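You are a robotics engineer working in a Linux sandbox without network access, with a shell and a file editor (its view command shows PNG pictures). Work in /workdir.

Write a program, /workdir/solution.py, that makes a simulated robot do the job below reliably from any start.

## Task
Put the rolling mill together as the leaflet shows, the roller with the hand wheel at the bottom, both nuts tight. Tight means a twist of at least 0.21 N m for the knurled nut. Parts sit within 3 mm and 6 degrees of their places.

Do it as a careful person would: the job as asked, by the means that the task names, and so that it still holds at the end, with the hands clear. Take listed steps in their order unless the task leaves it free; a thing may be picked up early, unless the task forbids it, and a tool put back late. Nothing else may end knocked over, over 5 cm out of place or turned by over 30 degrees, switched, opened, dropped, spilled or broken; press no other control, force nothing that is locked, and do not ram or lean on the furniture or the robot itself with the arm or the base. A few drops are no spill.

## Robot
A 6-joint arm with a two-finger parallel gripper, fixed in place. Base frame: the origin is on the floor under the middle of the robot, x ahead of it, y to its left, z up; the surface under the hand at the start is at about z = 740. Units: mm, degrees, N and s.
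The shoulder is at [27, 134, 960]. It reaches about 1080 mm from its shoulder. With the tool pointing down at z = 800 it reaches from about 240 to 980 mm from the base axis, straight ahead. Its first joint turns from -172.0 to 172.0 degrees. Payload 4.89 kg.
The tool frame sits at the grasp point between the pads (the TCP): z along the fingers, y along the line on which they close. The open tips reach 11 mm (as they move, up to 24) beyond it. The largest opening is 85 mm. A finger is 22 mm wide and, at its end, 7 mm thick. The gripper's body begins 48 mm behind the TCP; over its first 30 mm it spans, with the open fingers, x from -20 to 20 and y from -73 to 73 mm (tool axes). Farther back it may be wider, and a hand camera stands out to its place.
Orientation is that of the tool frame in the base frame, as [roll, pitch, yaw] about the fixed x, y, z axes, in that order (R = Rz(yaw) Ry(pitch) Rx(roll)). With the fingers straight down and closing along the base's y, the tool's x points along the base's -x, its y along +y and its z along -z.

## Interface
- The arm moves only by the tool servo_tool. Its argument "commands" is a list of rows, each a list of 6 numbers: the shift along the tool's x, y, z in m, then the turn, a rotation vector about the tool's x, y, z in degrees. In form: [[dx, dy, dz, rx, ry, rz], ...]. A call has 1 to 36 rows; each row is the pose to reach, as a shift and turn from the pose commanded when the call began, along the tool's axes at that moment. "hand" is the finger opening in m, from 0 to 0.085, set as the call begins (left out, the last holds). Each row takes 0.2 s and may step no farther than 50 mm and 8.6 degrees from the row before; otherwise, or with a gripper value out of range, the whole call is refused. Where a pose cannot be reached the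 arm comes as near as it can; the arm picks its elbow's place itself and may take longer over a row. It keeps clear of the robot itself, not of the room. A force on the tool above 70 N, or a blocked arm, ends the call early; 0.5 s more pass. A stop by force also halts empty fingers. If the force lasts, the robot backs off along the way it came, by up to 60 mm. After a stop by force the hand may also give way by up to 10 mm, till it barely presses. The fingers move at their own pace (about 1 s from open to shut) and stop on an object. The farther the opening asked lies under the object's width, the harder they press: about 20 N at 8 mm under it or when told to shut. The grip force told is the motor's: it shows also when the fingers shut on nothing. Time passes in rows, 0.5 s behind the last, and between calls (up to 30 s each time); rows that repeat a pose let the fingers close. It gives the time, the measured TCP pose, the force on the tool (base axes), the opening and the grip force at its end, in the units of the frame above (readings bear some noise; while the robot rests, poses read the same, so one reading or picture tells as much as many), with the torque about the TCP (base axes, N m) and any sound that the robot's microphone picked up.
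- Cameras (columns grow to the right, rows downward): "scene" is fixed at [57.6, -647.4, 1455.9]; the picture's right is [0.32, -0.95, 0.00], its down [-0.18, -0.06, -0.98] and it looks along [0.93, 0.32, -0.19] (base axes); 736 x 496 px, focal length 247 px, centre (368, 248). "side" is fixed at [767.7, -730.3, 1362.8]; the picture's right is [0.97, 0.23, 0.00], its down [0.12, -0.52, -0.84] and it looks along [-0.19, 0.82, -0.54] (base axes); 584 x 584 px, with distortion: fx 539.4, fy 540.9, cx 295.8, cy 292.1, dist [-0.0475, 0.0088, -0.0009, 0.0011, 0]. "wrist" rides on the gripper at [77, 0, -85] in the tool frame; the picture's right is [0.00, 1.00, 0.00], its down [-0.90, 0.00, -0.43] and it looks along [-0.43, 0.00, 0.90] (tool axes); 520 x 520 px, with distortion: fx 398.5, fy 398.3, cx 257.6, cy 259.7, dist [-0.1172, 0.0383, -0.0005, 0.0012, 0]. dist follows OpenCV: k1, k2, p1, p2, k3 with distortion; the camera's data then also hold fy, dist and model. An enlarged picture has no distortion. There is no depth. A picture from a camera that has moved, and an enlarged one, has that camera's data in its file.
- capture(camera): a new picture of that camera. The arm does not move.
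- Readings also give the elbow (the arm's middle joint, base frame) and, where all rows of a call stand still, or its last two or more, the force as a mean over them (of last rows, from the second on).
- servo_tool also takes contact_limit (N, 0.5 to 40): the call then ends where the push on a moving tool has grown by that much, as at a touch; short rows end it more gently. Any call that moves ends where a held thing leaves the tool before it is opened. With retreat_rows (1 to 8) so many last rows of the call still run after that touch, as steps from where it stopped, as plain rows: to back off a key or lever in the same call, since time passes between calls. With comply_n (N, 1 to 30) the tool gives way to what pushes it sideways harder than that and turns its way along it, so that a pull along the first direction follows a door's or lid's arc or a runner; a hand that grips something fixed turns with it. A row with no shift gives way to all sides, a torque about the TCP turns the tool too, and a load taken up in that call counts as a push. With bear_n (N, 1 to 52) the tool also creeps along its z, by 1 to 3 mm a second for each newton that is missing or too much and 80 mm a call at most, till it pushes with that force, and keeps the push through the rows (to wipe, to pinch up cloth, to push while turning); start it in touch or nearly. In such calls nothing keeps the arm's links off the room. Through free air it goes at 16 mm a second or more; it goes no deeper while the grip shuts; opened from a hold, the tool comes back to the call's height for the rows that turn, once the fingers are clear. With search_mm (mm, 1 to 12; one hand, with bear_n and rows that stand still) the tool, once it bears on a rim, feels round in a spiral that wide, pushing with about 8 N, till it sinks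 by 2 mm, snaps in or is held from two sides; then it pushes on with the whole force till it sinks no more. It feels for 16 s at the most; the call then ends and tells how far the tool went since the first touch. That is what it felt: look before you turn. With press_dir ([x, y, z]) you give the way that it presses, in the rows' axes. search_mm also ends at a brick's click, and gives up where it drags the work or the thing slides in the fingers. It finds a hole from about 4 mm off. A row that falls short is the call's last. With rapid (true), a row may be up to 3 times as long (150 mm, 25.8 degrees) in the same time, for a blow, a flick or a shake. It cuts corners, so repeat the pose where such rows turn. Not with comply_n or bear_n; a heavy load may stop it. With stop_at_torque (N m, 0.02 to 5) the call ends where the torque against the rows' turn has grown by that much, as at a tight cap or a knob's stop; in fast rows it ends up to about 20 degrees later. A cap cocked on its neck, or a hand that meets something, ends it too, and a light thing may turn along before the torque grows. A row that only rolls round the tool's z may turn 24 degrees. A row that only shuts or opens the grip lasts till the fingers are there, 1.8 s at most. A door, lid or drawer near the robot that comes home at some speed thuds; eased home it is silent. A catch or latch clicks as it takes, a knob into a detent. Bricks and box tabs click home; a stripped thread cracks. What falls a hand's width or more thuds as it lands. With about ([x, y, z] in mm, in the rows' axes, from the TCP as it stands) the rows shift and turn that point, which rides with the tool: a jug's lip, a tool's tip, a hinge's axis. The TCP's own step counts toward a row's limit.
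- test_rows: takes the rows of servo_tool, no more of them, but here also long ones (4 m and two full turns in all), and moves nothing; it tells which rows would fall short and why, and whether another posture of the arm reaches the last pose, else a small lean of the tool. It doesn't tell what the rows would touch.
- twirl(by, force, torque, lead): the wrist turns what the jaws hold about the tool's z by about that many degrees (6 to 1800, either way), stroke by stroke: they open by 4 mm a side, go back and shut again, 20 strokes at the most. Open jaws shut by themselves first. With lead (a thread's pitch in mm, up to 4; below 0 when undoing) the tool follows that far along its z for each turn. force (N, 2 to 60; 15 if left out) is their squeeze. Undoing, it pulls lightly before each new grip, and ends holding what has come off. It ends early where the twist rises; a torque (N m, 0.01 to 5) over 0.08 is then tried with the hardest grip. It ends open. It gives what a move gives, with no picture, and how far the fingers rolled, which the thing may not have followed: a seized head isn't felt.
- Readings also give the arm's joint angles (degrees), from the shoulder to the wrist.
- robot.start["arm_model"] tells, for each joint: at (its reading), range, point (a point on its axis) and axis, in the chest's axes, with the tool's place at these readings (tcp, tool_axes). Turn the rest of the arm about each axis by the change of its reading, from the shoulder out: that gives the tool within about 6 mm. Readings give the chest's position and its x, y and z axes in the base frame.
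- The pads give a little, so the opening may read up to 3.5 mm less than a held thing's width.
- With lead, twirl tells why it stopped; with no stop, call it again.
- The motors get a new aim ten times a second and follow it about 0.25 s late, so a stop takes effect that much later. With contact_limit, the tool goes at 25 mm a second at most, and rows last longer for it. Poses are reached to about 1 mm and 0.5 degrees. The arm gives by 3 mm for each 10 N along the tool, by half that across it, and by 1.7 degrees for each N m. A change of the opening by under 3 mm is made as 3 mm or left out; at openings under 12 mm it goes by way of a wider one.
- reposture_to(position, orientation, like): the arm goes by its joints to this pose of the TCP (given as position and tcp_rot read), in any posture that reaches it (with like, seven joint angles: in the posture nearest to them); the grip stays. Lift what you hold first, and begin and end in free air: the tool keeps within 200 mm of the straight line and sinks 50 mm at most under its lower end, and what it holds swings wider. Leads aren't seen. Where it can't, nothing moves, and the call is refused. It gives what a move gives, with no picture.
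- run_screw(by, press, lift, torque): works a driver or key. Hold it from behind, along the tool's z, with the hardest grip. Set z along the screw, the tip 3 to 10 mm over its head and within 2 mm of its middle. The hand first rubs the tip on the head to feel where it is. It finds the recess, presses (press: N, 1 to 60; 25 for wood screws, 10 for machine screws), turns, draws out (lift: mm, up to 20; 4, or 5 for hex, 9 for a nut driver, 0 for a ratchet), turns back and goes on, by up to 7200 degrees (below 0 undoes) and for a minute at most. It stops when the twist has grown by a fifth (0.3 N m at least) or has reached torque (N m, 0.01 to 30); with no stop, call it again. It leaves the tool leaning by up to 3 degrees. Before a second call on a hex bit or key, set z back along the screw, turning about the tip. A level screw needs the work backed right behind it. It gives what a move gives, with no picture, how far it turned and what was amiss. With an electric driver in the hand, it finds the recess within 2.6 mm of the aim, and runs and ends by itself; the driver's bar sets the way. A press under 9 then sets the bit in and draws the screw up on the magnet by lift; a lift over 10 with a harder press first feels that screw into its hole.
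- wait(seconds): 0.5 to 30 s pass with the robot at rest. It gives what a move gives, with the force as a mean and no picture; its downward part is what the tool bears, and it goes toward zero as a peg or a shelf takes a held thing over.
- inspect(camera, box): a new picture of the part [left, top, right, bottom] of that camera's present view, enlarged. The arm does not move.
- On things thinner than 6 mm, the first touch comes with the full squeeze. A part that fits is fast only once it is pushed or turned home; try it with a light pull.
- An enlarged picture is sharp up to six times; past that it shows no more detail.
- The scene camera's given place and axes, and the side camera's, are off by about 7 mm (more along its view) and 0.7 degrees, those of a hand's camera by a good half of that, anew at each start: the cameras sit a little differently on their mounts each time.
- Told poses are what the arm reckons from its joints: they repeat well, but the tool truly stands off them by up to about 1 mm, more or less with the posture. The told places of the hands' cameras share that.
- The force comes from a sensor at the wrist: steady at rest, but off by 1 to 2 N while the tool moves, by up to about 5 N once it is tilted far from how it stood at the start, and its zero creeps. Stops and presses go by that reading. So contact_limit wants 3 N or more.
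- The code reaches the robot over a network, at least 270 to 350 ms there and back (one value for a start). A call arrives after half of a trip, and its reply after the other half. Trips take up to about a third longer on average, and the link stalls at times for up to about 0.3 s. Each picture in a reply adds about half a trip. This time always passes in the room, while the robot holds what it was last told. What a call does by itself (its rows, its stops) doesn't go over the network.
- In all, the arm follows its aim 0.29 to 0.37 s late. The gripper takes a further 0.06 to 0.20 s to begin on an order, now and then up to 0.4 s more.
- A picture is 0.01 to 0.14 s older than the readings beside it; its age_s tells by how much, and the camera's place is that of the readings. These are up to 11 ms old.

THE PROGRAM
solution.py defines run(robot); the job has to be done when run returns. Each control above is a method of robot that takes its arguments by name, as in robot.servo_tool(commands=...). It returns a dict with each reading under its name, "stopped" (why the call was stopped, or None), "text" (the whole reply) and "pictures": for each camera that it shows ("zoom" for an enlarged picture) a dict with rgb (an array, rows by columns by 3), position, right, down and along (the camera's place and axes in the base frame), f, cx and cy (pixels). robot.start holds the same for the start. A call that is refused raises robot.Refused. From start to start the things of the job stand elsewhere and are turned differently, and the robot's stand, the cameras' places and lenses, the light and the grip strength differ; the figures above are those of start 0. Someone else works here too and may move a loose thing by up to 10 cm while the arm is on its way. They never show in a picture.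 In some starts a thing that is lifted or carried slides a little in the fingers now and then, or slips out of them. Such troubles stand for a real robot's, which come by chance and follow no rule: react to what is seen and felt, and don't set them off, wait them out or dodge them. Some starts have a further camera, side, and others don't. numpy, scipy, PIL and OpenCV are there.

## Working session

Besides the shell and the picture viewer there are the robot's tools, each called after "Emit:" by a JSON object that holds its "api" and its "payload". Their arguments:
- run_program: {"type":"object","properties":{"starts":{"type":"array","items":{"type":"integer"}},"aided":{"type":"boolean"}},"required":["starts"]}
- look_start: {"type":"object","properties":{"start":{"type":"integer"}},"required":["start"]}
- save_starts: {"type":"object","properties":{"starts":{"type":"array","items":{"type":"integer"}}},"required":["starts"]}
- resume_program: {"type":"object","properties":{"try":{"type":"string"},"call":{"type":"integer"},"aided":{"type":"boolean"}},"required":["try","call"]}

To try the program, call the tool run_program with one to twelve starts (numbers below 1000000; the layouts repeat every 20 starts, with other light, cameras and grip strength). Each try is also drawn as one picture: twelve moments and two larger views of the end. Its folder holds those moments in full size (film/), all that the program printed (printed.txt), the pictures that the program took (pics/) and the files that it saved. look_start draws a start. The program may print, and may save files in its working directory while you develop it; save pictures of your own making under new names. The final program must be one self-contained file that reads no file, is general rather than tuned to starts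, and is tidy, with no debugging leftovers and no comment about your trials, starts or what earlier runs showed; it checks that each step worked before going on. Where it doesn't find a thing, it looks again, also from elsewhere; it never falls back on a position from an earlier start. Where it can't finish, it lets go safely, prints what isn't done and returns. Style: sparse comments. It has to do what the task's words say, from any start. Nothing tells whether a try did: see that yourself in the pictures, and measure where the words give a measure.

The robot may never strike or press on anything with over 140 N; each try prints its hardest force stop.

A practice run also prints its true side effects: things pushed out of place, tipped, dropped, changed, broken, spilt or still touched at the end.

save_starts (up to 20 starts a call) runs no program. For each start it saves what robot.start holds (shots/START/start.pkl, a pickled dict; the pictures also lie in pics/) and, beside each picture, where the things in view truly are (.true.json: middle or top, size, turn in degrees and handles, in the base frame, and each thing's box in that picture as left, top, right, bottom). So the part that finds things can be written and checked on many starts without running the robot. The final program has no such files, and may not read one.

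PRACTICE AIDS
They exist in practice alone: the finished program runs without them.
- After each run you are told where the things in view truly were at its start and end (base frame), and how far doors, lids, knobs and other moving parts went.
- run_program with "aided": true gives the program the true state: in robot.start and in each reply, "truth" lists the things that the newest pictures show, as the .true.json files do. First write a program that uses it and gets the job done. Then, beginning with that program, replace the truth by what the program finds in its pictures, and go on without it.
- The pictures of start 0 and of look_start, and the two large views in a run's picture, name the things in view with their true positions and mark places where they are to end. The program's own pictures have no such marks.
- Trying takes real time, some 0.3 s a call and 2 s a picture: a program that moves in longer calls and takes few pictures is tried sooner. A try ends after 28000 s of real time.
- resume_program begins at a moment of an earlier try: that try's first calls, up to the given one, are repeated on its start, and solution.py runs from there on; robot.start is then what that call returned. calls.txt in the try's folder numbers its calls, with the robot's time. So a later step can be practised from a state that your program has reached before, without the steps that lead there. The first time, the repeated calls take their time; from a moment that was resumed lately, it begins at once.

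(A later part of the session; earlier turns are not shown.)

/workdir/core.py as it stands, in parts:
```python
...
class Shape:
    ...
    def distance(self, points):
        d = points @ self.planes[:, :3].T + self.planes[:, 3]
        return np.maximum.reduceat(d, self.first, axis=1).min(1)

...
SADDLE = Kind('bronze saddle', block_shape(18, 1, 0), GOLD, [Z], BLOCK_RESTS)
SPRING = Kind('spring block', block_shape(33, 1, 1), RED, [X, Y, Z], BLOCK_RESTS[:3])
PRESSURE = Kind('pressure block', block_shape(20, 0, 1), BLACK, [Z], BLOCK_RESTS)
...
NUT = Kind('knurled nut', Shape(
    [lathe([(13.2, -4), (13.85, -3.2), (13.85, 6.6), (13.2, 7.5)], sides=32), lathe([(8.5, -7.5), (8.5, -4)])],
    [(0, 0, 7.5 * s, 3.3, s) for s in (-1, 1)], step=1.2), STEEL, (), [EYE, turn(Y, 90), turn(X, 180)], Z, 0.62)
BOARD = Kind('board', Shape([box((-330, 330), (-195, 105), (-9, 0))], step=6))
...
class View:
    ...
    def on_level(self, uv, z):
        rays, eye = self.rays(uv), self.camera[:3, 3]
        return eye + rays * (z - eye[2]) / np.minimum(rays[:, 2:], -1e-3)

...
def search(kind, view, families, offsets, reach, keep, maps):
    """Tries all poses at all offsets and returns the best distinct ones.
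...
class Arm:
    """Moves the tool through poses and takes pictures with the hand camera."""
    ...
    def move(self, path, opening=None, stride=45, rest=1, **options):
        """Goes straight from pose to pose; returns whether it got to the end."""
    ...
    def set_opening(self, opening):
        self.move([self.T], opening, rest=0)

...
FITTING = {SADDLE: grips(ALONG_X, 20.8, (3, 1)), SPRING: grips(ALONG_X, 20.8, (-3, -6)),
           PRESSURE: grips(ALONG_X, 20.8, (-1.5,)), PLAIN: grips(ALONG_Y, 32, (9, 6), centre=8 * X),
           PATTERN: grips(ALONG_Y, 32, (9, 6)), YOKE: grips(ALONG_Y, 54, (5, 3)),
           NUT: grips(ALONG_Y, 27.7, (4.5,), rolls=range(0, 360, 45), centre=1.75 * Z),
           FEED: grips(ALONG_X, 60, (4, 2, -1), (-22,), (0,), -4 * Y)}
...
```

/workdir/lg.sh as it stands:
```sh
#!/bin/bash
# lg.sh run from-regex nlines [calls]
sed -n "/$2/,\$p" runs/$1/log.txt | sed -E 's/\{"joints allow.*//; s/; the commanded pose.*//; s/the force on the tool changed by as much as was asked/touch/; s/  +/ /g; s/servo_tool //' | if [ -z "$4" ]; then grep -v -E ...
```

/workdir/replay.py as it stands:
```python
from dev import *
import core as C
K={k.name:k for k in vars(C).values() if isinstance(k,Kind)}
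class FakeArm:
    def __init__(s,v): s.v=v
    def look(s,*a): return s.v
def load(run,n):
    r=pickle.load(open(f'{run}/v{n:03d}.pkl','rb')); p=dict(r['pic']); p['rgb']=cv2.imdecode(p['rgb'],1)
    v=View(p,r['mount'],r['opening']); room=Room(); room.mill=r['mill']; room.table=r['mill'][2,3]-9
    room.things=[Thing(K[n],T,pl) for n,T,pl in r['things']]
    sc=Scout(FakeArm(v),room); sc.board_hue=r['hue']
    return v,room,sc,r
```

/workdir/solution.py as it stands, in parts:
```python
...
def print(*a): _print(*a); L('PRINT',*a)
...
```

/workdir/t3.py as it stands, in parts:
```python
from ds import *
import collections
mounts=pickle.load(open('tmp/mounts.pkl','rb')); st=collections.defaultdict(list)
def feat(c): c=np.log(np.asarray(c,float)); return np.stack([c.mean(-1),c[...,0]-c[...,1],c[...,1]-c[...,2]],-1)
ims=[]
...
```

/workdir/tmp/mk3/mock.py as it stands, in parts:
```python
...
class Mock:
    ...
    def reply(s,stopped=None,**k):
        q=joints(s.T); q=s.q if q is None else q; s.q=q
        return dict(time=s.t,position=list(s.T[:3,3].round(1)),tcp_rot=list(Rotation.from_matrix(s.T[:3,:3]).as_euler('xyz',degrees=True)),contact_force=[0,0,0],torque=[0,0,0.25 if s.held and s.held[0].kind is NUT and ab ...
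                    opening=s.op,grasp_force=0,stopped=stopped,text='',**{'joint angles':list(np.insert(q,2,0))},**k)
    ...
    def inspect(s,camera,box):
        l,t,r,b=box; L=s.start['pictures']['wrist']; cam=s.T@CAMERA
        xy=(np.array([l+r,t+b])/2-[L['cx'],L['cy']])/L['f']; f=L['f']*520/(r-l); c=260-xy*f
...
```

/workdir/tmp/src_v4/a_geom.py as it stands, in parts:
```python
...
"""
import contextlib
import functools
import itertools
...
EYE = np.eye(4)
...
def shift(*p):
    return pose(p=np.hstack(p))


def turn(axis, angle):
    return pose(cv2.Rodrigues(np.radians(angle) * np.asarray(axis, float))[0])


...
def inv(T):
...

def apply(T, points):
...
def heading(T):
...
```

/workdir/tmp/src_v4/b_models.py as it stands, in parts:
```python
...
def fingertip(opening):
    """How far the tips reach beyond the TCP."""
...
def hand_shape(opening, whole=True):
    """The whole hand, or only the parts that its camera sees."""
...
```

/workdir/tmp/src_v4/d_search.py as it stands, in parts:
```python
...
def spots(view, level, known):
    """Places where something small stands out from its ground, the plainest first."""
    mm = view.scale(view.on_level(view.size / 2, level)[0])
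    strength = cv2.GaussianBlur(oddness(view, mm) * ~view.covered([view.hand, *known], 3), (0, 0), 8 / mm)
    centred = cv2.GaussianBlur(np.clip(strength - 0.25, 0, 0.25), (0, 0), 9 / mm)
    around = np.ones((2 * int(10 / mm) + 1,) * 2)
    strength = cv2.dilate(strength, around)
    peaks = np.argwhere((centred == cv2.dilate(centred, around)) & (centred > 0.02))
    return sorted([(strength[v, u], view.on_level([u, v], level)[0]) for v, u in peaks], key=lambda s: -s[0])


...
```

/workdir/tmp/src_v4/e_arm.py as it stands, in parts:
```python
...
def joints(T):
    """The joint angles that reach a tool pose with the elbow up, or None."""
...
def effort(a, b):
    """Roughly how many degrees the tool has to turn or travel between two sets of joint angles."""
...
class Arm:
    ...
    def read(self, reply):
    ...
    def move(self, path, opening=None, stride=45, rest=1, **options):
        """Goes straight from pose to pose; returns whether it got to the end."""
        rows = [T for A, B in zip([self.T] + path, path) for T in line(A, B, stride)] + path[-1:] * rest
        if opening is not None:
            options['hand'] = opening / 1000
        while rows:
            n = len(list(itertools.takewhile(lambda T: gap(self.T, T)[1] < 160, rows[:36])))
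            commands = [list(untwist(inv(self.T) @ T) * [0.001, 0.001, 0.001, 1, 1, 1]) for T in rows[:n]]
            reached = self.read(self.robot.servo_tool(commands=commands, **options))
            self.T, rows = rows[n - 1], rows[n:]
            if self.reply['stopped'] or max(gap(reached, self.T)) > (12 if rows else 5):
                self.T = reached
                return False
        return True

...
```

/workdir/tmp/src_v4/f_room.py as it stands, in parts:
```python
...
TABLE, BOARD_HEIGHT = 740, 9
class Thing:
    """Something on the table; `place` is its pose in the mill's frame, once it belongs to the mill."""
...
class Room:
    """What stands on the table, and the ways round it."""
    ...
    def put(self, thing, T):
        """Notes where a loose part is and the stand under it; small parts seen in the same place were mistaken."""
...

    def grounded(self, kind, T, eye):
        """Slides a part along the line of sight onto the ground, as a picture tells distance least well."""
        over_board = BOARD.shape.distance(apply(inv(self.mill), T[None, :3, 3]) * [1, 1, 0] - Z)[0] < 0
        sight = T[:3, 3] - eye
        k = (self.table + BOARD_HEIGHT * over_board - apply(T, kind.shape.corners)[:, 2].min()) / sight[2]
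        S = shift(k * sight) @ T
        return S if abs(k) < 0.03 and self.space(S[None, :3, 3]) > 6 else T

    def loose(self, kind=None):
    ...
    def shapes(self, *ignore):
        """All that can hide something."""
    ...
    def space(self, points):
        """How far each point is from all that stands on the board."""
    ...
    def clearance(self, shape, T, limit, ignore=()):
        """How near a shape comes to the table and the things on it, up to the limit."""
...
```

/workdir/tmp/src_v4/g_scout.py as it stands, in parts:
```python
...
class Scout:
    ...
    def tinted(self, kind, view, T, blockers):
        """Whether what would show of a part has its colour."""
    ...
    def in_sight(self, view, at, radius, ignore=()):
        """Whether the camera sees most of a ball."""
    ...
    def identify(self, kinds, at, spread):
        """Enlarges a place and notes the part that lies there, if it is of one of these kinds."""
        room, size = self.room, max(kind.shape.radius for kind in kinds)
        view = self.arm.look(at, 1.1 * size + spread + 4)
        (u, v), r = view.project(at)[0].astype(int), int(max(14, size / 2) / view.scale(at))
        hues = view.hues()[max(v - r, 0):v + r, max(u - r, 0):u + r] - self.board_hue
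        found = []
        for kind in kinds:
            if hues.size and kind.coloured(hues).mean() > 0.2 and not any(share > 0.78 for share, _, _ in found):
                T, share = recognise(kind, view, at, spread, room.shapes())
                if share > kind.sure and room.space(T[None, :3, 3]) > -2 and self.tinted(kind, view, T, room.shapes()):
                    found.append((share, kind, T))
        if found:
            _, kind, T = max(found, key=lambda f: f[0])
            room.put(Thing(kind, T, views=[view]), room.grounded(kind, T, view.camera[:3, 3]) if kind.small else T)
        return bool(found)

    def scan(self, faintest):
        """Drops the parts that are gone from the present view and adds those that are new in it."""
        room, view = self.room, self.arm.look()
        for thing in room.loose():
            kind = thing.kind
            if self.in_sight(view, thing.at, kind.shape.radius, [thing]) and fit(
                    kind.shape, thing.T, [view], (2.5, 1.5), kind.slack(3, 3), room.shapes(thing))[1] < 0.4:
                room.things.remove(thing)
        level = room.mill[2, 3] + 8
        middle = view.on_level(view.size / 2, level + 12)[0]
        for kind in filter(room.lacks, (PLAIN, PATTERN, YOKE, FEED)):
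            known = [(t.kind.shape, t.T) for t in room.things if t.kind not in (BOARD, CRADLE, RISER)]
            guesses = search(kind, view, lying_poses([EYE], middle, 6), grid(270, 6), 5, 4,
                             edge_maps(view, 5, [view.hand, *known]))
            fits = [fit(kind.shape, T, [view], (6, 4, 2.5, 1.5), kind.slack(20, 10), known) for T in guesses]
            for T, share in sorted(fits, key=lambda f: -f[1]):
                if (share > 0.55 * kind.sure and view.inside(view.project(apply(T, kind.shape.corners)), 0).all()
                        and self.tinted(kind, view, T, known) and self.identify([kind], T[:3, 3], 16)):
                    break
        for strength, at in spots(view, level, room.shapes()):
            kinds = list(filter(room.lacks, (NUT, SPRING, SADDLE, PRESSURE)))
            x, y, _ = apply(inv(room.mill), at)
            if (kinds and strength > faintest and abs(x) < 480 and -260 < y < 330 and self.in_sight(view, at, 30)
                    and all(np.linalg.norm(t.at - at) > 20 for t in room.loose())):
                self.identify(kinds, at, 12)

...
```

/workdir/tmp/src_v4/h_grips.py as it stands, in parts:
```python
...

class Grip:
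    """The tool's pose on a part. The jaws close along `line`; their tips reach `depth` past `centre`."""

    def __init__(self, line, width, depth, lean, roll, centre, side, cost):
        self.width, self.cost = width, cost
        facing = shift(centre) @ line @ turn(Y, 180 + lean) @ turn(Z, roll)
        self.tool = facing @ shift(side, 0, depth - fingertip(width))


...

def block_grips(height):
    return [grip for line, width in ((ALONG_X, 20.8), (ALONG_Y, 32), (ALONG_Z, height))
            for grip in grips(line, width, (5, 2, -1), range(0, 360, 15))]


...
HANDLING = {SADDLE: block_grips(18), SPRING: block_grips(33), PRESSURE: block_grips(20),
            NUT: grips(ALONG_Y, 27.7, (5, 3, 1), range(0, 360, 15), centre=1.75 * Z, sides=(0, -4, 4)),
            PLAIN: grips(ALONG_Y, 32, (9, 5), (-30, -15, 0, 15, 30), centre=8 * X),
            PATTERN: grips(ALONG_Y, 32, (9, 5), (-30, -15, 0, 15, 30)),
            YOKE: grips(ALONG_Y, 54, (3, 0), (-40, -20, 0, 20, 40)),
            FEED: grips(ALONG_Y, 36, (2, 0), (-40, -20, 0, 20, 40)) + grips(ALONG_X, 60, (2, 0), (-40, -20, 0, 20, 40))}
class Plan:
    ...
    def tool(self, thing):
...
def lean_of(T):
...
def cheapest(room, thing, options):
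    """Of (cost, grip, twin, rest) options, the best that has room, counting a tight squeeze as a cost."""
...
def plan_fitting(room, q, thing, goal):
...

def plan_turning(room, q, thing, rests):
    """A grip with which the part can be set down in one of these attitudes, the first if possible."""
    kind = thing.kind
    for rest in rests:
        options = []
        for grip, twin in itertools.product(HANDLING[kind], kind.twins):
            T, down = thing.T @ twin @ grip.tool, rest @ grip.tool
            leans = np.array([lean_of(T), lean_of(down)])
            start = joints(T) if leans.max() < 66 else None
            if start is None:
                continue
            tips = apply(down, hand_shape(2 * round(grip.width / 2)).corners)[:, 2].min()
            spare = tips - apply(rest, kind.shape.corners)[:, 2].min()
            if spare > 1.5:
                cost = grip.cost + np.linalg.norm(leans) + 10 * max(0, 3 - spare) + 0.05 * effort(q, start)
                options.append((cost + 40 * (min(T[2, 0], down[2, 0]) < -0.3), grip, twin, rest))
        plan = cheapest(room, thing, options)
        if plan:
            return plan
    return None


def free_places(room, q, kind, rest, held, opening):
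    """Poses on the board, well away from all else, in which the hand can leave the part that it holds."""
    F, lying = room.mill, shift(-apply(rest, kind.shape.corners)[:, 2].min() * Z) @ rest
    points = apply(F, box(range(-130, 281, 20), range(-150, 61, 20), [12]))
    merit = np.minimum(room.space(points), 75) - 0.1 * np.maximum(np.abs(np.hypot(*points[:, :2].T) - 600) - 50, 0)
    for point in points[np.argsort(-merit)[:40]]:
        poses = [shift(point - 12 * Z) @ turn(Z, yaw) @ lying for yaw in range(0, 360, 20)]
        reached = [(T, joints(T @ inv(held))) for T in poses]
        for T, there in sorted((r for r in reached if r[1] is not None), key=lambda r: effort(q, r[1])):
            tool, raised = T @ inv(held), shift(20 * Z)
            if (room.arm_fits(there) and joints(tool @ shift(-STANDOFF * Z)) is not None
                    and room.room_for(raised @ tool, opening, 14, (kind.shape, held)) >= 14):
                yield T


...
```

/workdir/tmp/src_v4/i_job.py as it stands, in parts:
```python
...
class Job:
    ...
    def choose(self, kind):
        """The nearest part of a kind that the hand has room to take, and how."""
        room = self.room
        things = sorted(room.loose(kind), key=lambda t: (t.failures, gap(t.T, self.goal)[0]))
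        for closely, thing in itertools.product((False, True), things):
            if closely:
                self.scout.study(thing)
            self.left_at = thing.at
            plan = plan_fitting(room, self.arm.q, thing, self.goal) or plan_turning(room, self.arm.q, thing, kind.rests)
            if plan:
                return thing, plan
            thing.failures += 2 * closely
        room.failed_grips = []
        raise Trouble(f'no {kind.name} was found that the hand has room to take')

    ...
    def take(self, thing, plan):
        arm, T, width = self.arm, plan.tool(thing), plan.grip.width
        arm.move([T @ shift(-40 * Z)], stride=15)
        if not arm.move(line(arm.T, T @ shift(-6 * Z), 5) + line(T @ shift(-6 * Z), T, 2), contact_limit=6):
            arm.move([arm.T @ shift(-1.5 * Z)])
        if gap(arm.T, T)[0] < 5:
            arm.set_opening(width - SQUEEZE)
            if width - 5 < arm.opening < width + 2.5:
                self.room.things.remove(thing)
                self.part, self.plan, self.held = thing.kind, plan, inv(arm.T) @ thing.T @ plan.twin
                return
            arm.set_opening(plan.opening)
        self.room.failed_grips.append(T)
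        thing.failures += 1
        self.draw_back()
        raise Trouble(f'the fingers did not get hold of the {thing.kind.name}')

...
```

```bash
cd /workdir && python3 - <<'EOF'
import glob,re,json,numpy as np
T={}
for s in range(20):
    seen={}
    for f in glob.glob(f'shots/{s}/pics/*.true.json'):
        d=json.load(open(f))
        d=d if isinstance(d,list) else d.get('things',d)
        for t in d:
            seen.setdefault(t['name'],t)
    if s==0: print(list(seen.values())[0])
    T[s]=seen
R={}
for f in sorted(glob.glob('runs/009_start*/log.txt')+glob.glob('runs/01[23]_start*/log.txt')):
    s=int(re.search(r'start(\d+)',f).group(1))
    for l in open(f):
        if l.startswith('find_leaflet'):
            v=[float(x) for x in re.search(r'\[(.*?)\]',l).group(1).split()]
            R.setdefault(s%20,[]).append(f"{s}: {v[0]:.0f},{v[1]:.0f},{v[5]:.0f} {l.split()[-2]} {l.split('=')[-1].strip()}")
for k in sorted(R): print(k,R[k])
EOF
diff <(sed -n '/def find_leaflet/,/raise Trouble/p' runs/009_start127/solution.py) <(sed -n '/def find_leaflet/,/raise Trouble/p' core.py)
```

```text
{'name': 'bronze saddle', 'centre': [555.0, -88.0, 758.0], 'size': [21.0, 32.0, 18.0], 'yaw': 17.0, 'tilt': 0, 'foot_top_z': [749.0, 767.0], 'box': [-11, 290, 26, 318]}
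0 ['120: -12,163,1 v5 0.84', '140: -12,163,1 v5 0.87']
1 ['121: 17,165,-1 v5 0.91', '141: 17,165,-1 v5 0.94']
2 ['122: -25,153,-3 v5 0.78', '142: -27,152,-3 v5 0.78']
3 ['123: 62,154,1 v5 0.86', '143: 66,155,1 v5 0.86']
4 ['124: 7,154,-1 v5 0.85', '144: 7,155,-1 v5 0.85']
5 ['125: -8,160,1 v5 0.90', '145: -9,161,1 v5 0.85']
6 ['126: -66,159,5 v5 0.81', '146: -67,159,5 v5 0.87']
7 ['127: 32,283,0 v5 0.84', '147: -1,161,-0 v5 0.83']
8 ['128: -12,159,-0 v5 0.89', '148: -12,159,-0 v5 0.89']
9 ['129: -94,143,-1 v5 0.80', '149: -93,144,-1 v5 0.81']
10 ['130: -0,161,-0 v5 0.79', '150: 1,162,0 v5 0.85']
11 ['131: -17,163,-1 v5 0.83', '151: -18,163,-1 v5 0.81']
12 ['132: 1,162,0 v5 0.93', '152: 1,162,-0 v5 0.89']
13 ['133: 1,162,-0 v5 0.93', '153: 0,161,-0 v5 0.79']
14 ['134: -39,158,3 v5 0.91', '154: -39,158,3 v5 0.82']
15 ['135: 5,162,0 v5 0.92', '155: 5,162,1 v5 0.89']
16 ['136: -107,155,-5 v5 0.85']
17 ['137: -26,148,2 v5 0.83']
18 ['138: -14,162,2 v5 0.92']
19 ['139: -58,163,3 v5 0.90']
3c3,4
<         poses = [[F @ shift(0, 170, -BOARD_HEIGHT) @ turn(Z, yaw)] for yaw in range(-15, 16)]
---
>         poses = [[F @ shift(-BOARD_HEIGHT * Z) @ turn(Z, yaw)] for yaw in range(-15, 16)]
>         behind_board = box(range(-150, 151, 3), range(126, 280, 3), [0]) @ F[:3, :3].T
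7a9
>             view.drop_thin_lines()
9,10c11
<             guesses = search(LEAFLET, view, poses, grid(150, 3) @ F[:3, :3].T, 3, 6,
<                              edge_maps(view, 3, [view.hand, *known]))
---
>             guesses = search(LEAFLET, view, poses, behind_board, 3, 6, edge_maps(view, 3, [view.hand, *known]))
```

```bash
cd /workdir && grep -n -B2 -A7 "approach: pressure block rest" runs/009_start127/log.txt | sed -E 's/\{"joints allow.*//; s/; the commanded pose.*//; s/the force on the tool changed by as much as was asked/touch/; s/  +/ /g; s/servo_tool //' | cut -c1-190 | head -50; for r in runs/013*; do echo -n "$(grep -c identify: $r/log.txt) "; done
```

```text
490- [429] 10 {'hand': 0.048} t=1036 p=[652.6, -753.5, 821.5] F=[0.4, -0.4, 0.8] op=48.8 g=0.0 
491-refresh: True [ 247.38 178.62 1.31 0.04 -0.11 -139.06] v430 pressure block=0.95
492:approach: pressure block rest [0. 0. 0.] w=32 open=48 cost=0 lean=15
493- [431] 3 {} t=1040 p=[655.9, -755.7, 806.9] F=[0.7, 0.1, 1.0] op=48.8 g=0.1 
494- [432] 11 {'contact_limit': 6} t=1042 p=[658.9, -758.5, 795.3] F=[0.7, 0.1, 0.3] op=48.8 g=0.0 STOP stopped in row 5: touch
495- [433] 2 {} t=1043 p=[658.3, -757.6, 797.4] F=[0.6, 0.2, 0.7] op=48.8 g=0.1 
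496- [434] 5 {} t=1045 p=[648.8, -747.3, 849.9] F=[0.6, 0.0, -0.4] op=48.8 g=0.1 
497-take: TROUBLE the fingers did not get hold of the pressure block v430 pressure block=0.95
498-PRINT Starting the step anew: the fingers did not get hold of the pressure block.
499- [435] 20 {'hand': 0.085} t=1050 p=[565.7, -767.2, 1033.2] F=[0.8, 0.0, 0.7] op=85.2 g=0.0 
--
503- [437] 8 {'hand': 0.048} t=1054 p=[654.3, -753.4, 820.1] F=[0.2, -0.2, 1.1] op=48.4 g=0.1 
504-refresh: True [ 247.36 178.2 1.39 0.04 -0.11 -139.08] v438 pressure block=0.96
505:approach: pressure block rest [0. 0. 0.] w=32 open=48 cost=0 lean=15
506- [439] 2 {} t=1057 p=[656.5, -755.7, 806.6] F=[0.5, -0.3, 1.0] op=48.4 g=0.1 
507- [440] 12 {'contact_limit': 6} t=1059 p=[658.7, -759.2, 789.5] F=[0.8, 0.1, 0.1] op=48.4 g=0.0 STOP stopped in row 6: touch
508- [441] 2 {} t=1060 p=[658.9, -759.0, 791.5] F=[0.5, 0.6, -0.3] op=48.4 g=0.1 
509- [442] 5 {} t=1062 p=[650.2, -748.7, 844.2] F=[0.7, 1.0, 0.4] op=48.4 g=0.0 
510-take: TROUBLE the fingers did not get hold of the pressure block v438 pressure block=0.96
511-PRINT Starting the step anew: the fingers did not get hold of the pressure block.
512- [443] 6 {'hand': 0.085} t=1065 p=[591.1, -703.7, 1032.9] F=[0.9, 0.3, 1.4] op=85.2 g=0.1 
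--
519- [448] 5 {'hand': 0.048} t=1077 p=[652.3, -752.2, 827.2] F=[0.2, 0.1, 0.8] op=48.4 g=0.1 
520-refresh: True [ 247.43 178.83 1.5 0.04 -0.11 -139.06] v449 pressure block=0.96
521:approach: pressure block rest [0. 0. 0.] w=32 open=48 cost=24 lean=15
522- [450] 3 {} t=1081 p=[655.8, -754.8, 811.6] F=[0.3, 0.3, 1.2] op=48.4 g=0.0 
523- [451] 12 {'contact_limit': 6} t=1084 p=[662.0, -761.7, 776.9] F=[0.3, 0.6, 1.4] op=48.4 g=0.1 STOP stopped in row 11: touch
524- [452] 2 {} t=1086 p=[662.0, -761.5, 778.8] F=[0.9, 0.4, 1.5] op=48.4 g=0.0 
525- [453] 5 {} t=1088 p=[652.1, -750.6, 831.4] F=[0.6, 0.2, 0.8] op=48.4 g=0.1 
526-take: TROUBLE the fingers did not get hold of the pressure block v449 pressure block=0.96
527-PRINT Starting the step anew: the fingers did not get hold of the pressure block.
528- [454] 20 {'hand': 0.085} t=1093 p=[685.7, -668.2, 1032.1] F=[0.5, 0.4, -0.6] op=85.2 g=0.0 
--
535- [459] 3 {'hand': 0.048} t=1108 p=[641.1, -738.7, 817.0] F=[1.1, -0.1, 1.1] op=48.4 g=0.0 
536-refresh: True [ 247.18 178.56 1.04 0.04 -0.11 -139.04] v460 pressure block=0.95
537:approach: pressure block rest [0. 0. 0.] w=32 open=48 cost=12 lean=30
538- [461] 3 {} t=1112 p=[646.1, -744.3, 802.7] F=[-0.3, 0.6, 1.6] op=48.4 g=0.0 
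539- [462] 11 {'contact_limit': 6} t=1115 p=[659.1, -759.1, 767.6] F=[0.3, 1.5, 2.0] op=48.4 g=0.1 
540- [463] 1 {'hand': 0.018} t=1117 p=[659.1, -759.1, 767.7] F=[0.5, 0.6, 1.9] op=32.0 g=44.4 
541-take: [ -0. 0. 21.29 -173.87 -0. -46.59]
542- [464] 9 {'contact_limit': 20} t=1119 p=[659.4, -759.3, 807.8] F=[0.6, 0.1, 0.0] op=32.0 g=44.9 
543- [465] 28 {} t=1126 p=[332.5, -481.1, 807.5] F=[0.6, 0.7, 1.4] op=32.0 g=45.0 
544-sight_part: True [ -0.88 -0.01 20.25 -169.47 0.02 -60.57] v466 pressure block=0.92
14 15 18 109 17 15 16 15 16 22 15 14 
```

View /workdir/runs/013_start147/o005.jpg

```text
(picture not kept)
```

```bash
cd /workdir && export OMP_NUM_THREADS=1 OPENBLAS_NUM_THREADS=1 && cat > t17.py <<'EOF'
from replay import *
import glob,re,sys
rooms={}
for d in sorted(glob.glob('runs/01[23]_start*')):
    s=int(d.split('start')[1])%20
    for l in open(d+'/log.txt'):
        m=re.match(r'refresh: .* v(\d+) ',l)
        if m:
            r=pickle.load(open(f'{d}/v{int(m.group(1)):03d}.pkl','rb')); rooms[s]=(r['mill'],r['things'],r['q']); break
pickle.dump(rooms,open('tmp/rooms.pkl','wb'))
for s,(F,things,q) in sorted(rooms.items()):
    L=[T for n,T,p in things if n=='leaflet'][0]
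    o=[]
    for n,T,p in things:
        if K[n].small and K[n].colour:
            x,y,z=apply(inv(L),T[:3,3]); 
            if y>-70: o.append(f'{n[:3]}({x:.0f},{y:.0f})r{np.hypot(*T[:2,3]):.0f}')
    print(s,f'mill r{np.hypot(*F[:2,3]):.0f} h{heading(F):.0f}',' '.join(o))
EOF
python3 t17.py
```

```text
0 mill r612 h-45 spr(281,-10)r909 pre(139,-35)r794
1 mill r625 h-45 spr(217,-32)r867 bro(-41,-41)r724
2 mill r639 h-90 bro(-6,-54)r735 spr(348,-39)r829 pre(285,-18)r823
3 mill r651 h-45 spr(-17,-42)r772
4 mill r625 h-45 bro(-12,-39)r726
5 mill r714 h-45 pre(119,-49)r874
6 mill r784 h-45 
7 mill r711 h-90 spr(82,-34)r858 bro(148,-32)r906 pre(249,19)r1016
8 mill r682 h-45 spr(164,-38)r872 bro(348,-45)r997 pre(32,-55)r778
9 mill r676 h-45 spr(44,-50)r716
10 mill r722 h-45 bro(95,-33)r883 spr(3,-40)r826 pre(-72,-26)r803
11 mill r747 h-45 pre(4,-37)r833 spr(145,-23)r934
12 mill r747 h-45 bro(260,19)r1059 pre(65,-35)r884
13 mill r642 h-45 bro(23,-32)r757 spr(173,-35)r852 pre(347,10)r1010
14 mill r712 h-45 bro(214,-50)r920 pre(349,-50)r1024
15 mill r714 h-45 spr(176,-40)r928
16 mill r623 h-45 bro(449,-22)r908 pre(265,7)r824
17 mill r714 h-45 spr(308,-65)r984
18 mill r712 h-45 bro(185,-54)r916 pre(291,-54)r1000
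19 mill r624 h-45 pre(325,32)r951
```

```bash
cd /workdir && export OMP_NUM_THREADS=1 OPENBLAS_NUM_THREADS=1 && python3 - <<'EOF'
def sub(path, a, b):
    s=open(path).read(); assert s.count(a)==1,(path,a,s.count(a)); open(path,'w').write(s.replace(a,b))
s=open('src/h_grips.py').read()
a=s.index('class Grip:'); b=s.index('def block_grips')
s=s[:a]+'''Grip = collections.namedtuple('Grip', 'width tool cost')


def grips(line, width, depths, leans=(0,), rolls=(0, 180), centre=(0, 0, 0), sides=(0,)):
    """Tool poses on a part. The jaws close along `line`; their tips reach `depth` past `centre`."""
    return [Grip(width, shift(centre) @ line @ turn(Y, 180 + lean) @ turn(Z, roll)
                 @ shift(side, 0, depth - fingertip(width)), 12 * rank + abs(side))
            for (rank, depth), lean, roll, side in itertools.product(enumerate(depths), leans, rolls, sides)]


def skewed(grip):
    """The same grip with the jaws somewhat off square, for a part in a tight corner."""
    tips = shift((fingertip(grip.width) - 3) * Z)
    return [Grip(grip.width, grip.tool @ tips @ turn(X, tilt) @ turn(Z, yaw) @ inv(tips), grip.cost + np.hypot(tilt, yaw))
            for tilt, yaw in itertools.product((0, -14, 14), (0, -18, 18)) if tilt or yaw]


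'''+s[b:]
a=s.index('def plan_turning'); b=s.index('def free_places')
s=s[:a]+'''def plan_turning(room, q, thing, rests, skew=False):
    """A grip with which the part can be set down in one of these attitudes, the first if possible."""
    kind = thing.kind
    choices = [g for grip in HANDLING[kind] for g in (skewed(grip) if skew else [grip])]
    for rest in rests:
        options = []
        for grip in choices:
            down = rest @ grip.tool
            tips = apply(down, hand_shape(2 * round(grip.width / 2)).corners)[:, 2].min()
            spare = tips - apply(rest, kind.shape.corners)[:, 2].min()
            for twin in kind.twins if spare > 1.5 and lean_of(down) < 66 else []:
                T = thing.T @ twin @ grip.tool
                start = joints(T) if lean_of(T) < 66 else None
                if start is not None:
                    cost = np.hypot(lean_of(T), lean_of(down)) + 10 * max(0, 3 - spare) + 0.05 * effort(q, start)
                    options.append((grip.cost + cost + 40 * (min(T[2, 0], down[2, 0]) < -0.3), grip, twin, rest))
        plan = cheapest(room, thing, options)
        if plan:
            return plan
    return None


'''+s[b:]
open('src/h_grips.py','w').write(s)
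sub('src/a_geom.py','import contextlib\n','import collections\nimport contextlib\n')
EOF
./build.sh; cat > t18.py <<'EOF'
from replay import *
import sys,time
rooms=pickle.load(open('tmp/rooms.pkl','rb'))
rng=np.random.default_rng(int(sys.argv[1])); n=bad=bad2=0; t0=time.time(); cases=[]
while time.time()-t0<float(sys.argv[2]):
  for s,(F,things,q) in sorted(rooms.items()):
    room=Room(); room.mill=F; room.table=F[2,3]-9
    room.things=[Thing(K[k],T.copy(),p) for k,T,p in things]
    for t in [t for t in room.loose() if t.kind.small]:
        x,y,z=apply(inv(F),t.at)
        if y<105 or t.kind is C.NUT: continue
        T0=t.T; rest=t.kind.rests[rng.choice(len(t.kind.rests))] if rng.random()<.6 else EYE
        for _ in range(50):
            T=shift(*(T0[:2,3]+rng.uniform(-20,20,2)),room.table-apply(rest,t.kind.shape.corners)[:,2].min())@turn(Z,rng.uniform(0,360))@rest
            tb=room.table; room.table-=100; ok=room.clearance(t.kind.shape,shift(9.5*Z)@T,9,[t]+[b for b in room.things if b.kind is C.BOARD])>=9 and room.clearance(t.kind.shape,T,1,[t])>=.5; room.table=tb
            if ok and np.hypot(*T[:2,3])<1065: break
        else: continue
        t.T=T; n+=1
        place=[shift(p) for k,p in C.STEPS if k is t.kind][0]
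        p=C.plan_fitting(room,q,t,F@place) or C.plan_turning(room,q,t,t.kind.rests)
        if not p:
            bad+=1; t1=time.time(); p=C.plan_turning(room,q,t,t.kind.rests,True); bad2+=not p
            L=[u.T for u in room.things if u.kind is C.LEAFLET][0]
            print(s,t.kind.name,apply(inv(L),t.at)[:2].round(),f'r{np.hypot(*T[:2,3]):.0f}',[i for i,r in enumerate(t.kind.rests) if r is rest],p and (p.grip.width,round(p.grip.cost),round(C.lean_of(p.tool(t)))),f'{time.time()-t1:.0f}s',flush=True)
            if not p: cases.append((F,[(u.kind.name,u.T,u.place) for u in room.things],q,room.things.index(t)))
        t.T=T0
print(n,bad,bad2); pickle.dump(cases,open(f'tmp/cases{sys.argv[1]}.pkl','wb'))
EOF
python3 t18.py 1 300 > tmp/mc1.txt & python3 t18.py 2 300 > tmp/mc2.txt; wait; tail -n 40 tmp/mc1.txt; tail -n1 tmp/mc2.txt
```

```text
14 pressure block [323. -47.] r1005 [0] (32, 30, 15) 0s
6 bronze saddle [306. -65.] r1043 [0] (32, 38, 20) 0s
7 pressure block [242.  27.] r1016 [0] (20.8, 47, 47) 0s
6 bronze saddle [304. -59.] r1044 [0] (32, 38, 20) 0s
7 pressure block [236.  15.] r1003 [0] (32, 38, 14) 0s
7 pressure block [252.  25.] r1022 [3] (32, 35, 33) 0s
6 bronze saddle [335. -70.] r1063 [0] (32, 47, 20) 0s
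7 pressure block [238.  22.] r1010 [3] (20.8, 38, 47) 0s
12 bronze saddle [267.   4.] r1055 [2] (20.8, 14, 20) 0s
6 bronze saddle [330. -62.] r1063 [3] (20.8, 42, 30) 0s
7 pressure block [235.  35.] r1017 [2] None 1s
12 bronze saddle [250.  23.] r1055 [0] (32, 35, 33) 0s
12 bronze saddle [241.  20.] r1047 [0] None 1s
7 pressure block [247.  22.] r1017 [1] (32, 35, 33) 0s
7 pressure block [233.  22.] r1006 [0] None 1s
7 pressure block [245.  12.] r1008 [0] (20.8, 47, 20) 0s
18 pressure block [276. -53.] r989 [3] (32, 47, 14) 1s
6 bronze saddle [321. -53.] r1061 [0] (20.8, 47, 33) 0s
12 bronze saddle [257.   6.] r1048 [0] (20.8, 38, 20) 0s
14 pressure block [350. -47.] r1026 [3] (20.8, 47, 33) 0s
7 pressure block [258.  10.] r1017 [3] (20.8, 47, 47) 0s
12 bronze saddle [260.  18.] r1059 [0] (20.8, 47, 33) 0s
7 pressure block [261.  -0.] r1013 [0] (32, 30, 15) 0s
6 bronze saddle [315. -54.] r1056 [1] (32, 35, 33) 0s
7 pressure block [234.  32.] r1013 [2] None 1s
12 bronze saddle [244.  14.] r1045 [0] (20.8, 47, 20) 0s
6 bronze saddle [305. -66.] r1041 [0] (32, 38, 20) 0s
7 pressure block [260.  37.] r1036 [0] (20.8, 38, 33) 0s
12 bronze saddle [251.   5.] r1044 [0] (20.8, 38, 20) 0s
7 pressure block [255.  33.] r1030 [0] (32, 47, 47) 0s
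18 pressure block [301. -46.] r1014 [0] (20.8, 38, 20) 0s
6 bronze saddle [322. -51.] r1063 [0] (32, 47, 33) 0s
6 bronze saddle [321. -59.] r1057 [3] (32, 42, 30) 0s
12 bronze saddle [265.  18.] r1063 [0] (20.8, 47, 33) 0s
18 pressure block [288. -41.] r1006 [1] (20, 35, 14) 0s
6 bronze saddle [312. -52.] r1055 [0] (32, 47, 33) 0s
7 pressure block [256.   2.] r1010 [0] (20.8, 26, 14) 0s
12 bronze saddle [240.  20.] r1046 [0] (32, 47, 20) 0s
18 pressure block [271. -47.] r988 [3] (32, 30, 15) 0s
5425 311 48
5546 311 55
```

```bash
cd /workdir && wc -l exp_nut.py exp2.py && cat exp2.py | head -70; ./lg.sh 013_start144 'calibrate' 400 1 | grep -B8 -A8 "did not get hold" | head -24
```

```text
  56 exp_nut.py
  41 exp2.py
  97 total
import numpy as np
from scipy.spatial.transform import Rotation
def run(robot):
    S={'r':robot.start}
    def yaw():
        r=robot.inspect(camera='wrist',box=[100,100,420,420])
        n=[t for t in r['truth'] if t['name']=='knurled nut' and t['centre'][2]>850]
        return (n[0]['yaw'], n[0]['centre'][2]) if n else None
    def sv(rows,**k):
        S['r']=robot.servo_tool(commands=rows,**k); return S['r']
    def rot(a,step=8,rest=1,**k):
        n=max(1,int(np.ceil(abs(a)/step)))
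        return sv([[0,0,0,0,0,a*(i+1)/n] for i in range(n)]+[[0,0,0,0,0,a]]*rest,**k)
    def hand(h): return sv([[0]*6],hand=h)
    def q6(): return S['r']['joint angles'][-1]
    def centre():
        for _ in range(2):
            r=sv([[0]*6]*2); R=Rotation.from_euler('xyz',r['tcp_rot'],degrees=True).as_matrix()
            f=R.T@np.array(r['contact_force'])
            sv([[f[0]*0.00015,f[1]*0.00015,0,0,0,0]]*2)
    def tw(**k):
        S['r']=r=robot.twirl(**k); print('twirl',k,(r['stopped'] or '')[:60],r['fingers rolled'],r['strokes'],'yaw',yaw(),'q6',q6(),r['position']); return r
    print('start',yaw(),q6(),S['r']['position'])
    for _ in range(2):
        if tw(by=700,force=20,lead=1)['stopped']: break
    z=S['r']['position'][2]
    rot(-q6()-30 if 0 else 0); 
    k="joints allow a turn about the tool's z of"
    def home():
        hand(0.038); a=S['r'][k]; lo,hi=min(a),max(a); rot(lo+60,24)
    home(); hand(0); centre(); out=[]
    for i in range(16):
        r=rot(3); out.append(f"{r['torque'][2]:.2f}/{yaw()[0]:.0f}")
    print('steps',*out,'g',r['grasp_force'],r['contact_force'])
    for name,kw in (('slow',dict(a=90,step=3)),('mid',dict(a=120,step=8)),('mid',dict(a=120,step=8)),('fast',dict(a=192,step=24)),('fast',dict(a=192,step=24)),('rapid',dict(a=200,step=25,rapid=True))):
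        home(); hand(0); r=rot(**kw); hand(0.038); print(name,r['stopped'],yaw())
    try:
        for _ in range(2):
            home(); hand(0); r=rot(a=210,step=70,rapid=True); hand(0.038); print('rapid70',r['stopped'],yaw())
    except robot.Refused as e: print(e)
    tw(by=400,force=60,torque=0.4,lead=0.01)
 [37] 6 {'hand': 0.0368} t=81 p=[522.7, 68.2, 832.7] F=[0.1, 0.2, 0.3] op=36.3 g=0.0 
refresh: True [ 1.79 -119.82 9.88 -0.08 -0.08 -136.57] v38 bronze saddle=0.93
approach: bronze saddle direct w=20.8 open=36.8 cost=0 lean=0
 [39] 2 {} t=85 p=[522.8, 67.7, 819.1] F=[-0.1, 0.2, 0.3] op=36.3 g=0.2 
 [40] 11 {'contact_limit': 6} t=88 p=[522.7, 67.5, 778.7] F=[0.2, 0.0, 0.4] op=36.3 g=0.2 
 [41] 1 {'hand': 0.0068} t=90 p=[522.6, 67.5, 778.7] F=[0.0, 0.3, 0.4] op=7.0 g=0.1 
 [42] 1 {'hand': 0.0368} t=92 p=[522.6, 67.5, 778.7] F=[-0.1, 0.4, 0.5] op=37.4 g=0.1 
 [43] 5 {} t=94 p=[522.7, 67.5, 833.9] F=[0.0, 0.1, -0.2] op=37.4 g=0.1 
take: TROUBLE the fingers did not get hold of the bronze saddle v38 bronze saddle=0.93
PRINT Starting the step anew: the fingers did not get hold of the bronze saddle.
 [44] 9 {'hand': 0.085} t=96 p=[608.2, 150.5, 1089.0] F=[0.2, 0.4, -0.4] op=85.1 g=0.0 
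 [46] 4 {'hand': 0.085} t=99 p=[523.0, 65.0, 1049.0] F=[0.1, 0.4, 0.0] op=85.1 g=0.1 
identify: True [-89.96 -96.31 8.12] v48 bronze saddle=0.95
survey: 
 bronze saddle [150.68 -30.66 9.13] tilt 0 
 bronze saddle [-90.53 -97.12 9.01] tilt 0
 [49] 7 {'hand': 0.0368} t=105 p=[473.8, 150.2, 833.0] F=[0.3, 0.3, 0.1] op=36.3 g=0.0 
refresh: True [-90.11 -97.82 9.62 -0.13 -0.02 32.43] v50 bronze saddle=0.95
```

```bash
cd /workdir && python3 - <<'EOF'
def sub(path, a, b):
    s=open(path).read(); assert s.count(a)==1,(path,a,s.count(a)); open(path,'w').write(s.replace(a,b))
sub('src/i_job.py','''            plan = plan_fitting(room, self.arm.q, thing, self.goal) or plan_turning(room, self.arm.q, thing, kind.rests)
''','''            plan = (plan_fitting(room, self.arm.q, thing, self.goal) or plan_turning(room, self.arm.q, thing, kind.rests)
                    or closely and plan_turning(room, self.arm.q, thing, kind.rests, skew=True))
''')
sub('src/i_job.py','''arm.opening < width + 2.5:''','''arm.opening < width + (2.5 if plan.fitting else 7):''')
sub('src/f_room.py','''    def grounded(self, kind, T, eye):
        """Slides a part along the line of sight onto the ground, as a picture tells distance least well."""
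        over_board = BOARD.shape.distance(apply(inv(self.mill), T[None, :3, 3]) * [1, 1, 0] - Z)[0] < 0
        sight = T[:3, 3] - eye
        k = (self.table + BOARD_HEIGHT * over_board - apply(T, kind.shape.corners)[:, 2].min()) / sight[2]
''','''    def ground(self, at):
        return self.table + BOARD_HEIGHT * (BOARD.shape.distance(apply(inv(self.mill), [at]) * [1, 1, 0] - Z)[0] < 0)

    def grounded(self, kind, T, eye):
        """Slides a part along the line of sight onto the ground, as a picture tells distance least well."""
        sight = T[:3, 3] - eye
        k = (self.ground(T[:3, 3]) - apply(T, kind.shape.corners)[:, 2].min()) / sight[2]
''')
sub('src/g_scout.py','''                if share > kind.sure and room.space(T[None, :3, 3]) > -2 and self.tinted(kind, view, T, room.shapes()):
                    found.append((share, kind, T))
        if found:
            _, kind, T = max(found, key=lambda f: f[0])
            room.put(Thing(kind, T, views=[view]), room.grounded(kind, T, view.camera[:3, 3]) if kind.small else T)
''','''                T = room.grounded(kind, T, view.camera[:3, 3]) if kind.small else T
                in_the_open = room.space(T[None, :3, 3]) > -2 and T[2, 3] > room.ground(T[:3, 3]) - 4 + 7 * kind.small
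                if share > kind.sure and in_the_open and self.tinted(kind, view, T, room.shapes()):
                    found.append((share, kind, T))
        if found:
            _, kind, T = max(found, key=lambda f: f[0])
            room.put(Thing(kind, T, views=[view]), T)
''')
sub('src/g_scout.py','''        for strength, at in spots(view, level, room.shapes()):
            kinds = list(filter(room.lacks, (NUT, SPRING, SADDLE, PRESSURE)))
            x, y, _ = apply(inv(room.mill), at)
            if (kinds and strength > faintest and abs(x) < 480 and -260 < y < 330 and self.in_sight(view, at, 30)
                    and all(np.linalg.norm(t.at - at) > 20 for t in room.loose())):
''','''        for strength, at in spots(view, level, room.shapes()):
            kinds = list(filter(room.lacks, (NUT, SPRING, SADDLE, PRESSURE)))
            x, y, _ = apply(inv(room.mill), at)
            if (kinds and strength > faintest and abs(x) < 480 and -260 < y < 330 and self.in_sight(view, at, 30)
                    and all(np.linalg.norm(t.at - at) > 20 for t in room.loose())):
''')
sub('src/d_search.py','''    peaks = np.argwhere((centred == cv2.dilate(centred, around)) & (centred > 0.02))
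    return sorted([(strength[v, u], view.on_level([u, v], level)[0]) for v, u in peaks], key=lambda s: -s[0])
''','''    peaks = (centred == cv2.dilate(centred, around)) & (centred > 0.02)
    peaks = cv2.connectedComponentsWithStats(peaks.astype(np.uint8))[3][1:].astype(int)
    return sorted([(strength[v, u], view.on_level([u, v], level)[0]) for u, v in peaks], key=lambda s: -s[0])
''')
EOF
./build.sh; cat core.py - > solution.py <<'EOF'

def run(robot):
    arm=Arm.__new__(Arm); arm.robot=robot; arm.T=arm.read(robot.wait(seconds=0.5))
    def nuts():
        r=robot.inspect(camera='wrist',box=[0,0,520,520])
        return [t for t in r['truth'] if t['name']=='knurled nut']
    N=nuts(); print([(n['centre'],n['yaw']) for n in N])
    for n in N:
        c=np.array(n['centre'],float)
        def yaw(): return min(nuts(),key=lambda m:np.linalg.norm(c-m['centre']))['yaw']
        Ts=[shift(c)@turn(Z,a)@FITTING[NUT][0].tool for a in range(0,360,15)]
        T=min((T for T in Ts if joints(T) is not None),key=lambda T:abs(joints(T)[5]-np.clip(arm.q[5],-100,100)))
        arm.move([shift(90*Z)@T],40); arm.move([T],stride=5,contact_limit=6)
        idle=arm.reply; arm.set_opening(13); out=[]
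        for _ in range(4):
            push=np.subtract(arm.reply['contact_force'],idle['contact_force'])
            arm.move([shift(np.clip(0.1*push[:2],-0.6,0.6),0)@arm.T])
        y0=yaw()
        for _ in range(14):
            push=np.subtract(arm.reply['contact_force'],idle['contact_force'])
            arm.move([shift(np.clip(0.06*push[:2],-0.4,0.4),0)@arm.T@turn(Z,1.0)])
            out.append(f"{arm.reply['torque'][2]-idle['torque'][2]:.2f}/{yaw()-y0:.0f}")
        print(n['centre'],*out,arm.reply['contact_force'])
        arm.set_opening(42); arm.move([shift(90*Z)@arm.T])
EOF
tail -3 runs/013_start145/calls.txt | cut -c1-150
```

```text
325 1142.9 s servo_tool
326 1143.2 s inspect
327 1146.0 s servo_tool
```

Emit:
{"api": "resume_program", "payload": {"try": "013_start145", "call": 327, "aided": true}}

```text
start 145: the program ran to its end; ended at 1230 s after 78 calls; force stops 0; side effects: none; picture: runs/014_start145/film.png
truly, at the start (base frame, mm): bronze saddle middle [950.0, -189.0, 756.0], turned 76.0 degrees; bronze saddle middle [809.0, -4.0, 758.0], turned 116.0 degrees; spring block middle [581.0, -91.0, 765.0], turned 90.0 degrees; spring block middle [884.0, -1.0, 765.0], turned -141.0 degrees; pressure block middle [718.0, -103.0, 759.0], turned -124.0 degrees; pressure block middle [871.0, 49.0, 755.0], turned -35.0 degrees; plain roller middle [611.0, 227.0, 780.0], turned -136.0 degrees; pattern roller middle [542.0, 175.0, 780.0], turned -135.0 degrees; mill yoke middle [496.0, 100.0, 764.0], turned -45.0 degrees; feed table middle [829.0, -204.0, 763.0], turned -45.0 degrees; knurled nut middle [728.0, -173.0, 756.0], turned 165.0 degrees; knurled nut middle [746.0, -250.0, 756.0], turned 41.0 degrees; mill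 frame middle [705.0, 40.0, 808.0], turned -45.0 degrees; beige job board middle [680.0, 16.0, 760.0], turned -45.0 degrees
truly, at the end (base frame, mm): bronze saddle middle [741.0, 18.0, 788.0], turned 134.0 degrees; bronze saddle middle [683.0, 77.0, 788.0], turned 134.0 degrees; spring block middle [683.0, 77.0, 813.0], turned 135.0 degrees; spring block middle [741.0, 18.0, 813.0], turned 135.0 degrees; pressure block middle [682.0, 77.0, 840.0], turned -45.0 degrees; pressure block middle [742.0, 17.0, 840.0], turned -46.0 degrees; plain roller middle [720.0, 39.0, 796.0], turned -148.0 degrees; pattern roller middle [712.0, 47.0, 829.0], turned -138.0 degrees; mill yoke middle [712.0, 48.0, 856.0], turned -45.0 degrees; feed table middle [682.0, 18.0, 809.0], turned -46.0 degrees; knurled nut middle [696.0, 91.0, 868.0], turned 170.0 degrees; knurled nut middle [728.0, 4.0, 868.0], turned 45.0 degrees; mill frame middle [705.0, 40.0, 808.0], turned -45.0 degrees; beige job board middle [680.0, 16.0, 760.0], turned -45.0 degrees; rolling mill leaflet middle [883.0, 235.0, 873.0], turned -44.0 degrees
[([696.0, 91.0, 868.0], 171.0), ([728.0, 4.0, 868.0], 48.0)]
[696.0, 91.0, 868.0] 0.07/0 0.01/0 0.01/0 -0.04/0 -0.03/0 0.05/0 0.07/0 0.08/0 0.15/0 0.17/0 0.23/0 0.28/0 0.24/0 0.24/-1 [0.8, -1.7, -0.4]
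[728.0, 4.0, 868.0] 0.29/-1 0.22/-1 0.30/-1 0.25/-1 0.21/-1 0.17/-2 0.21/-2 0.22/-2 0.22/-2 0.18/-2 0.20/-2 0.19/-2 0.13/-3 0.17/-3 [-0.3, -0.3, -0.4]
```

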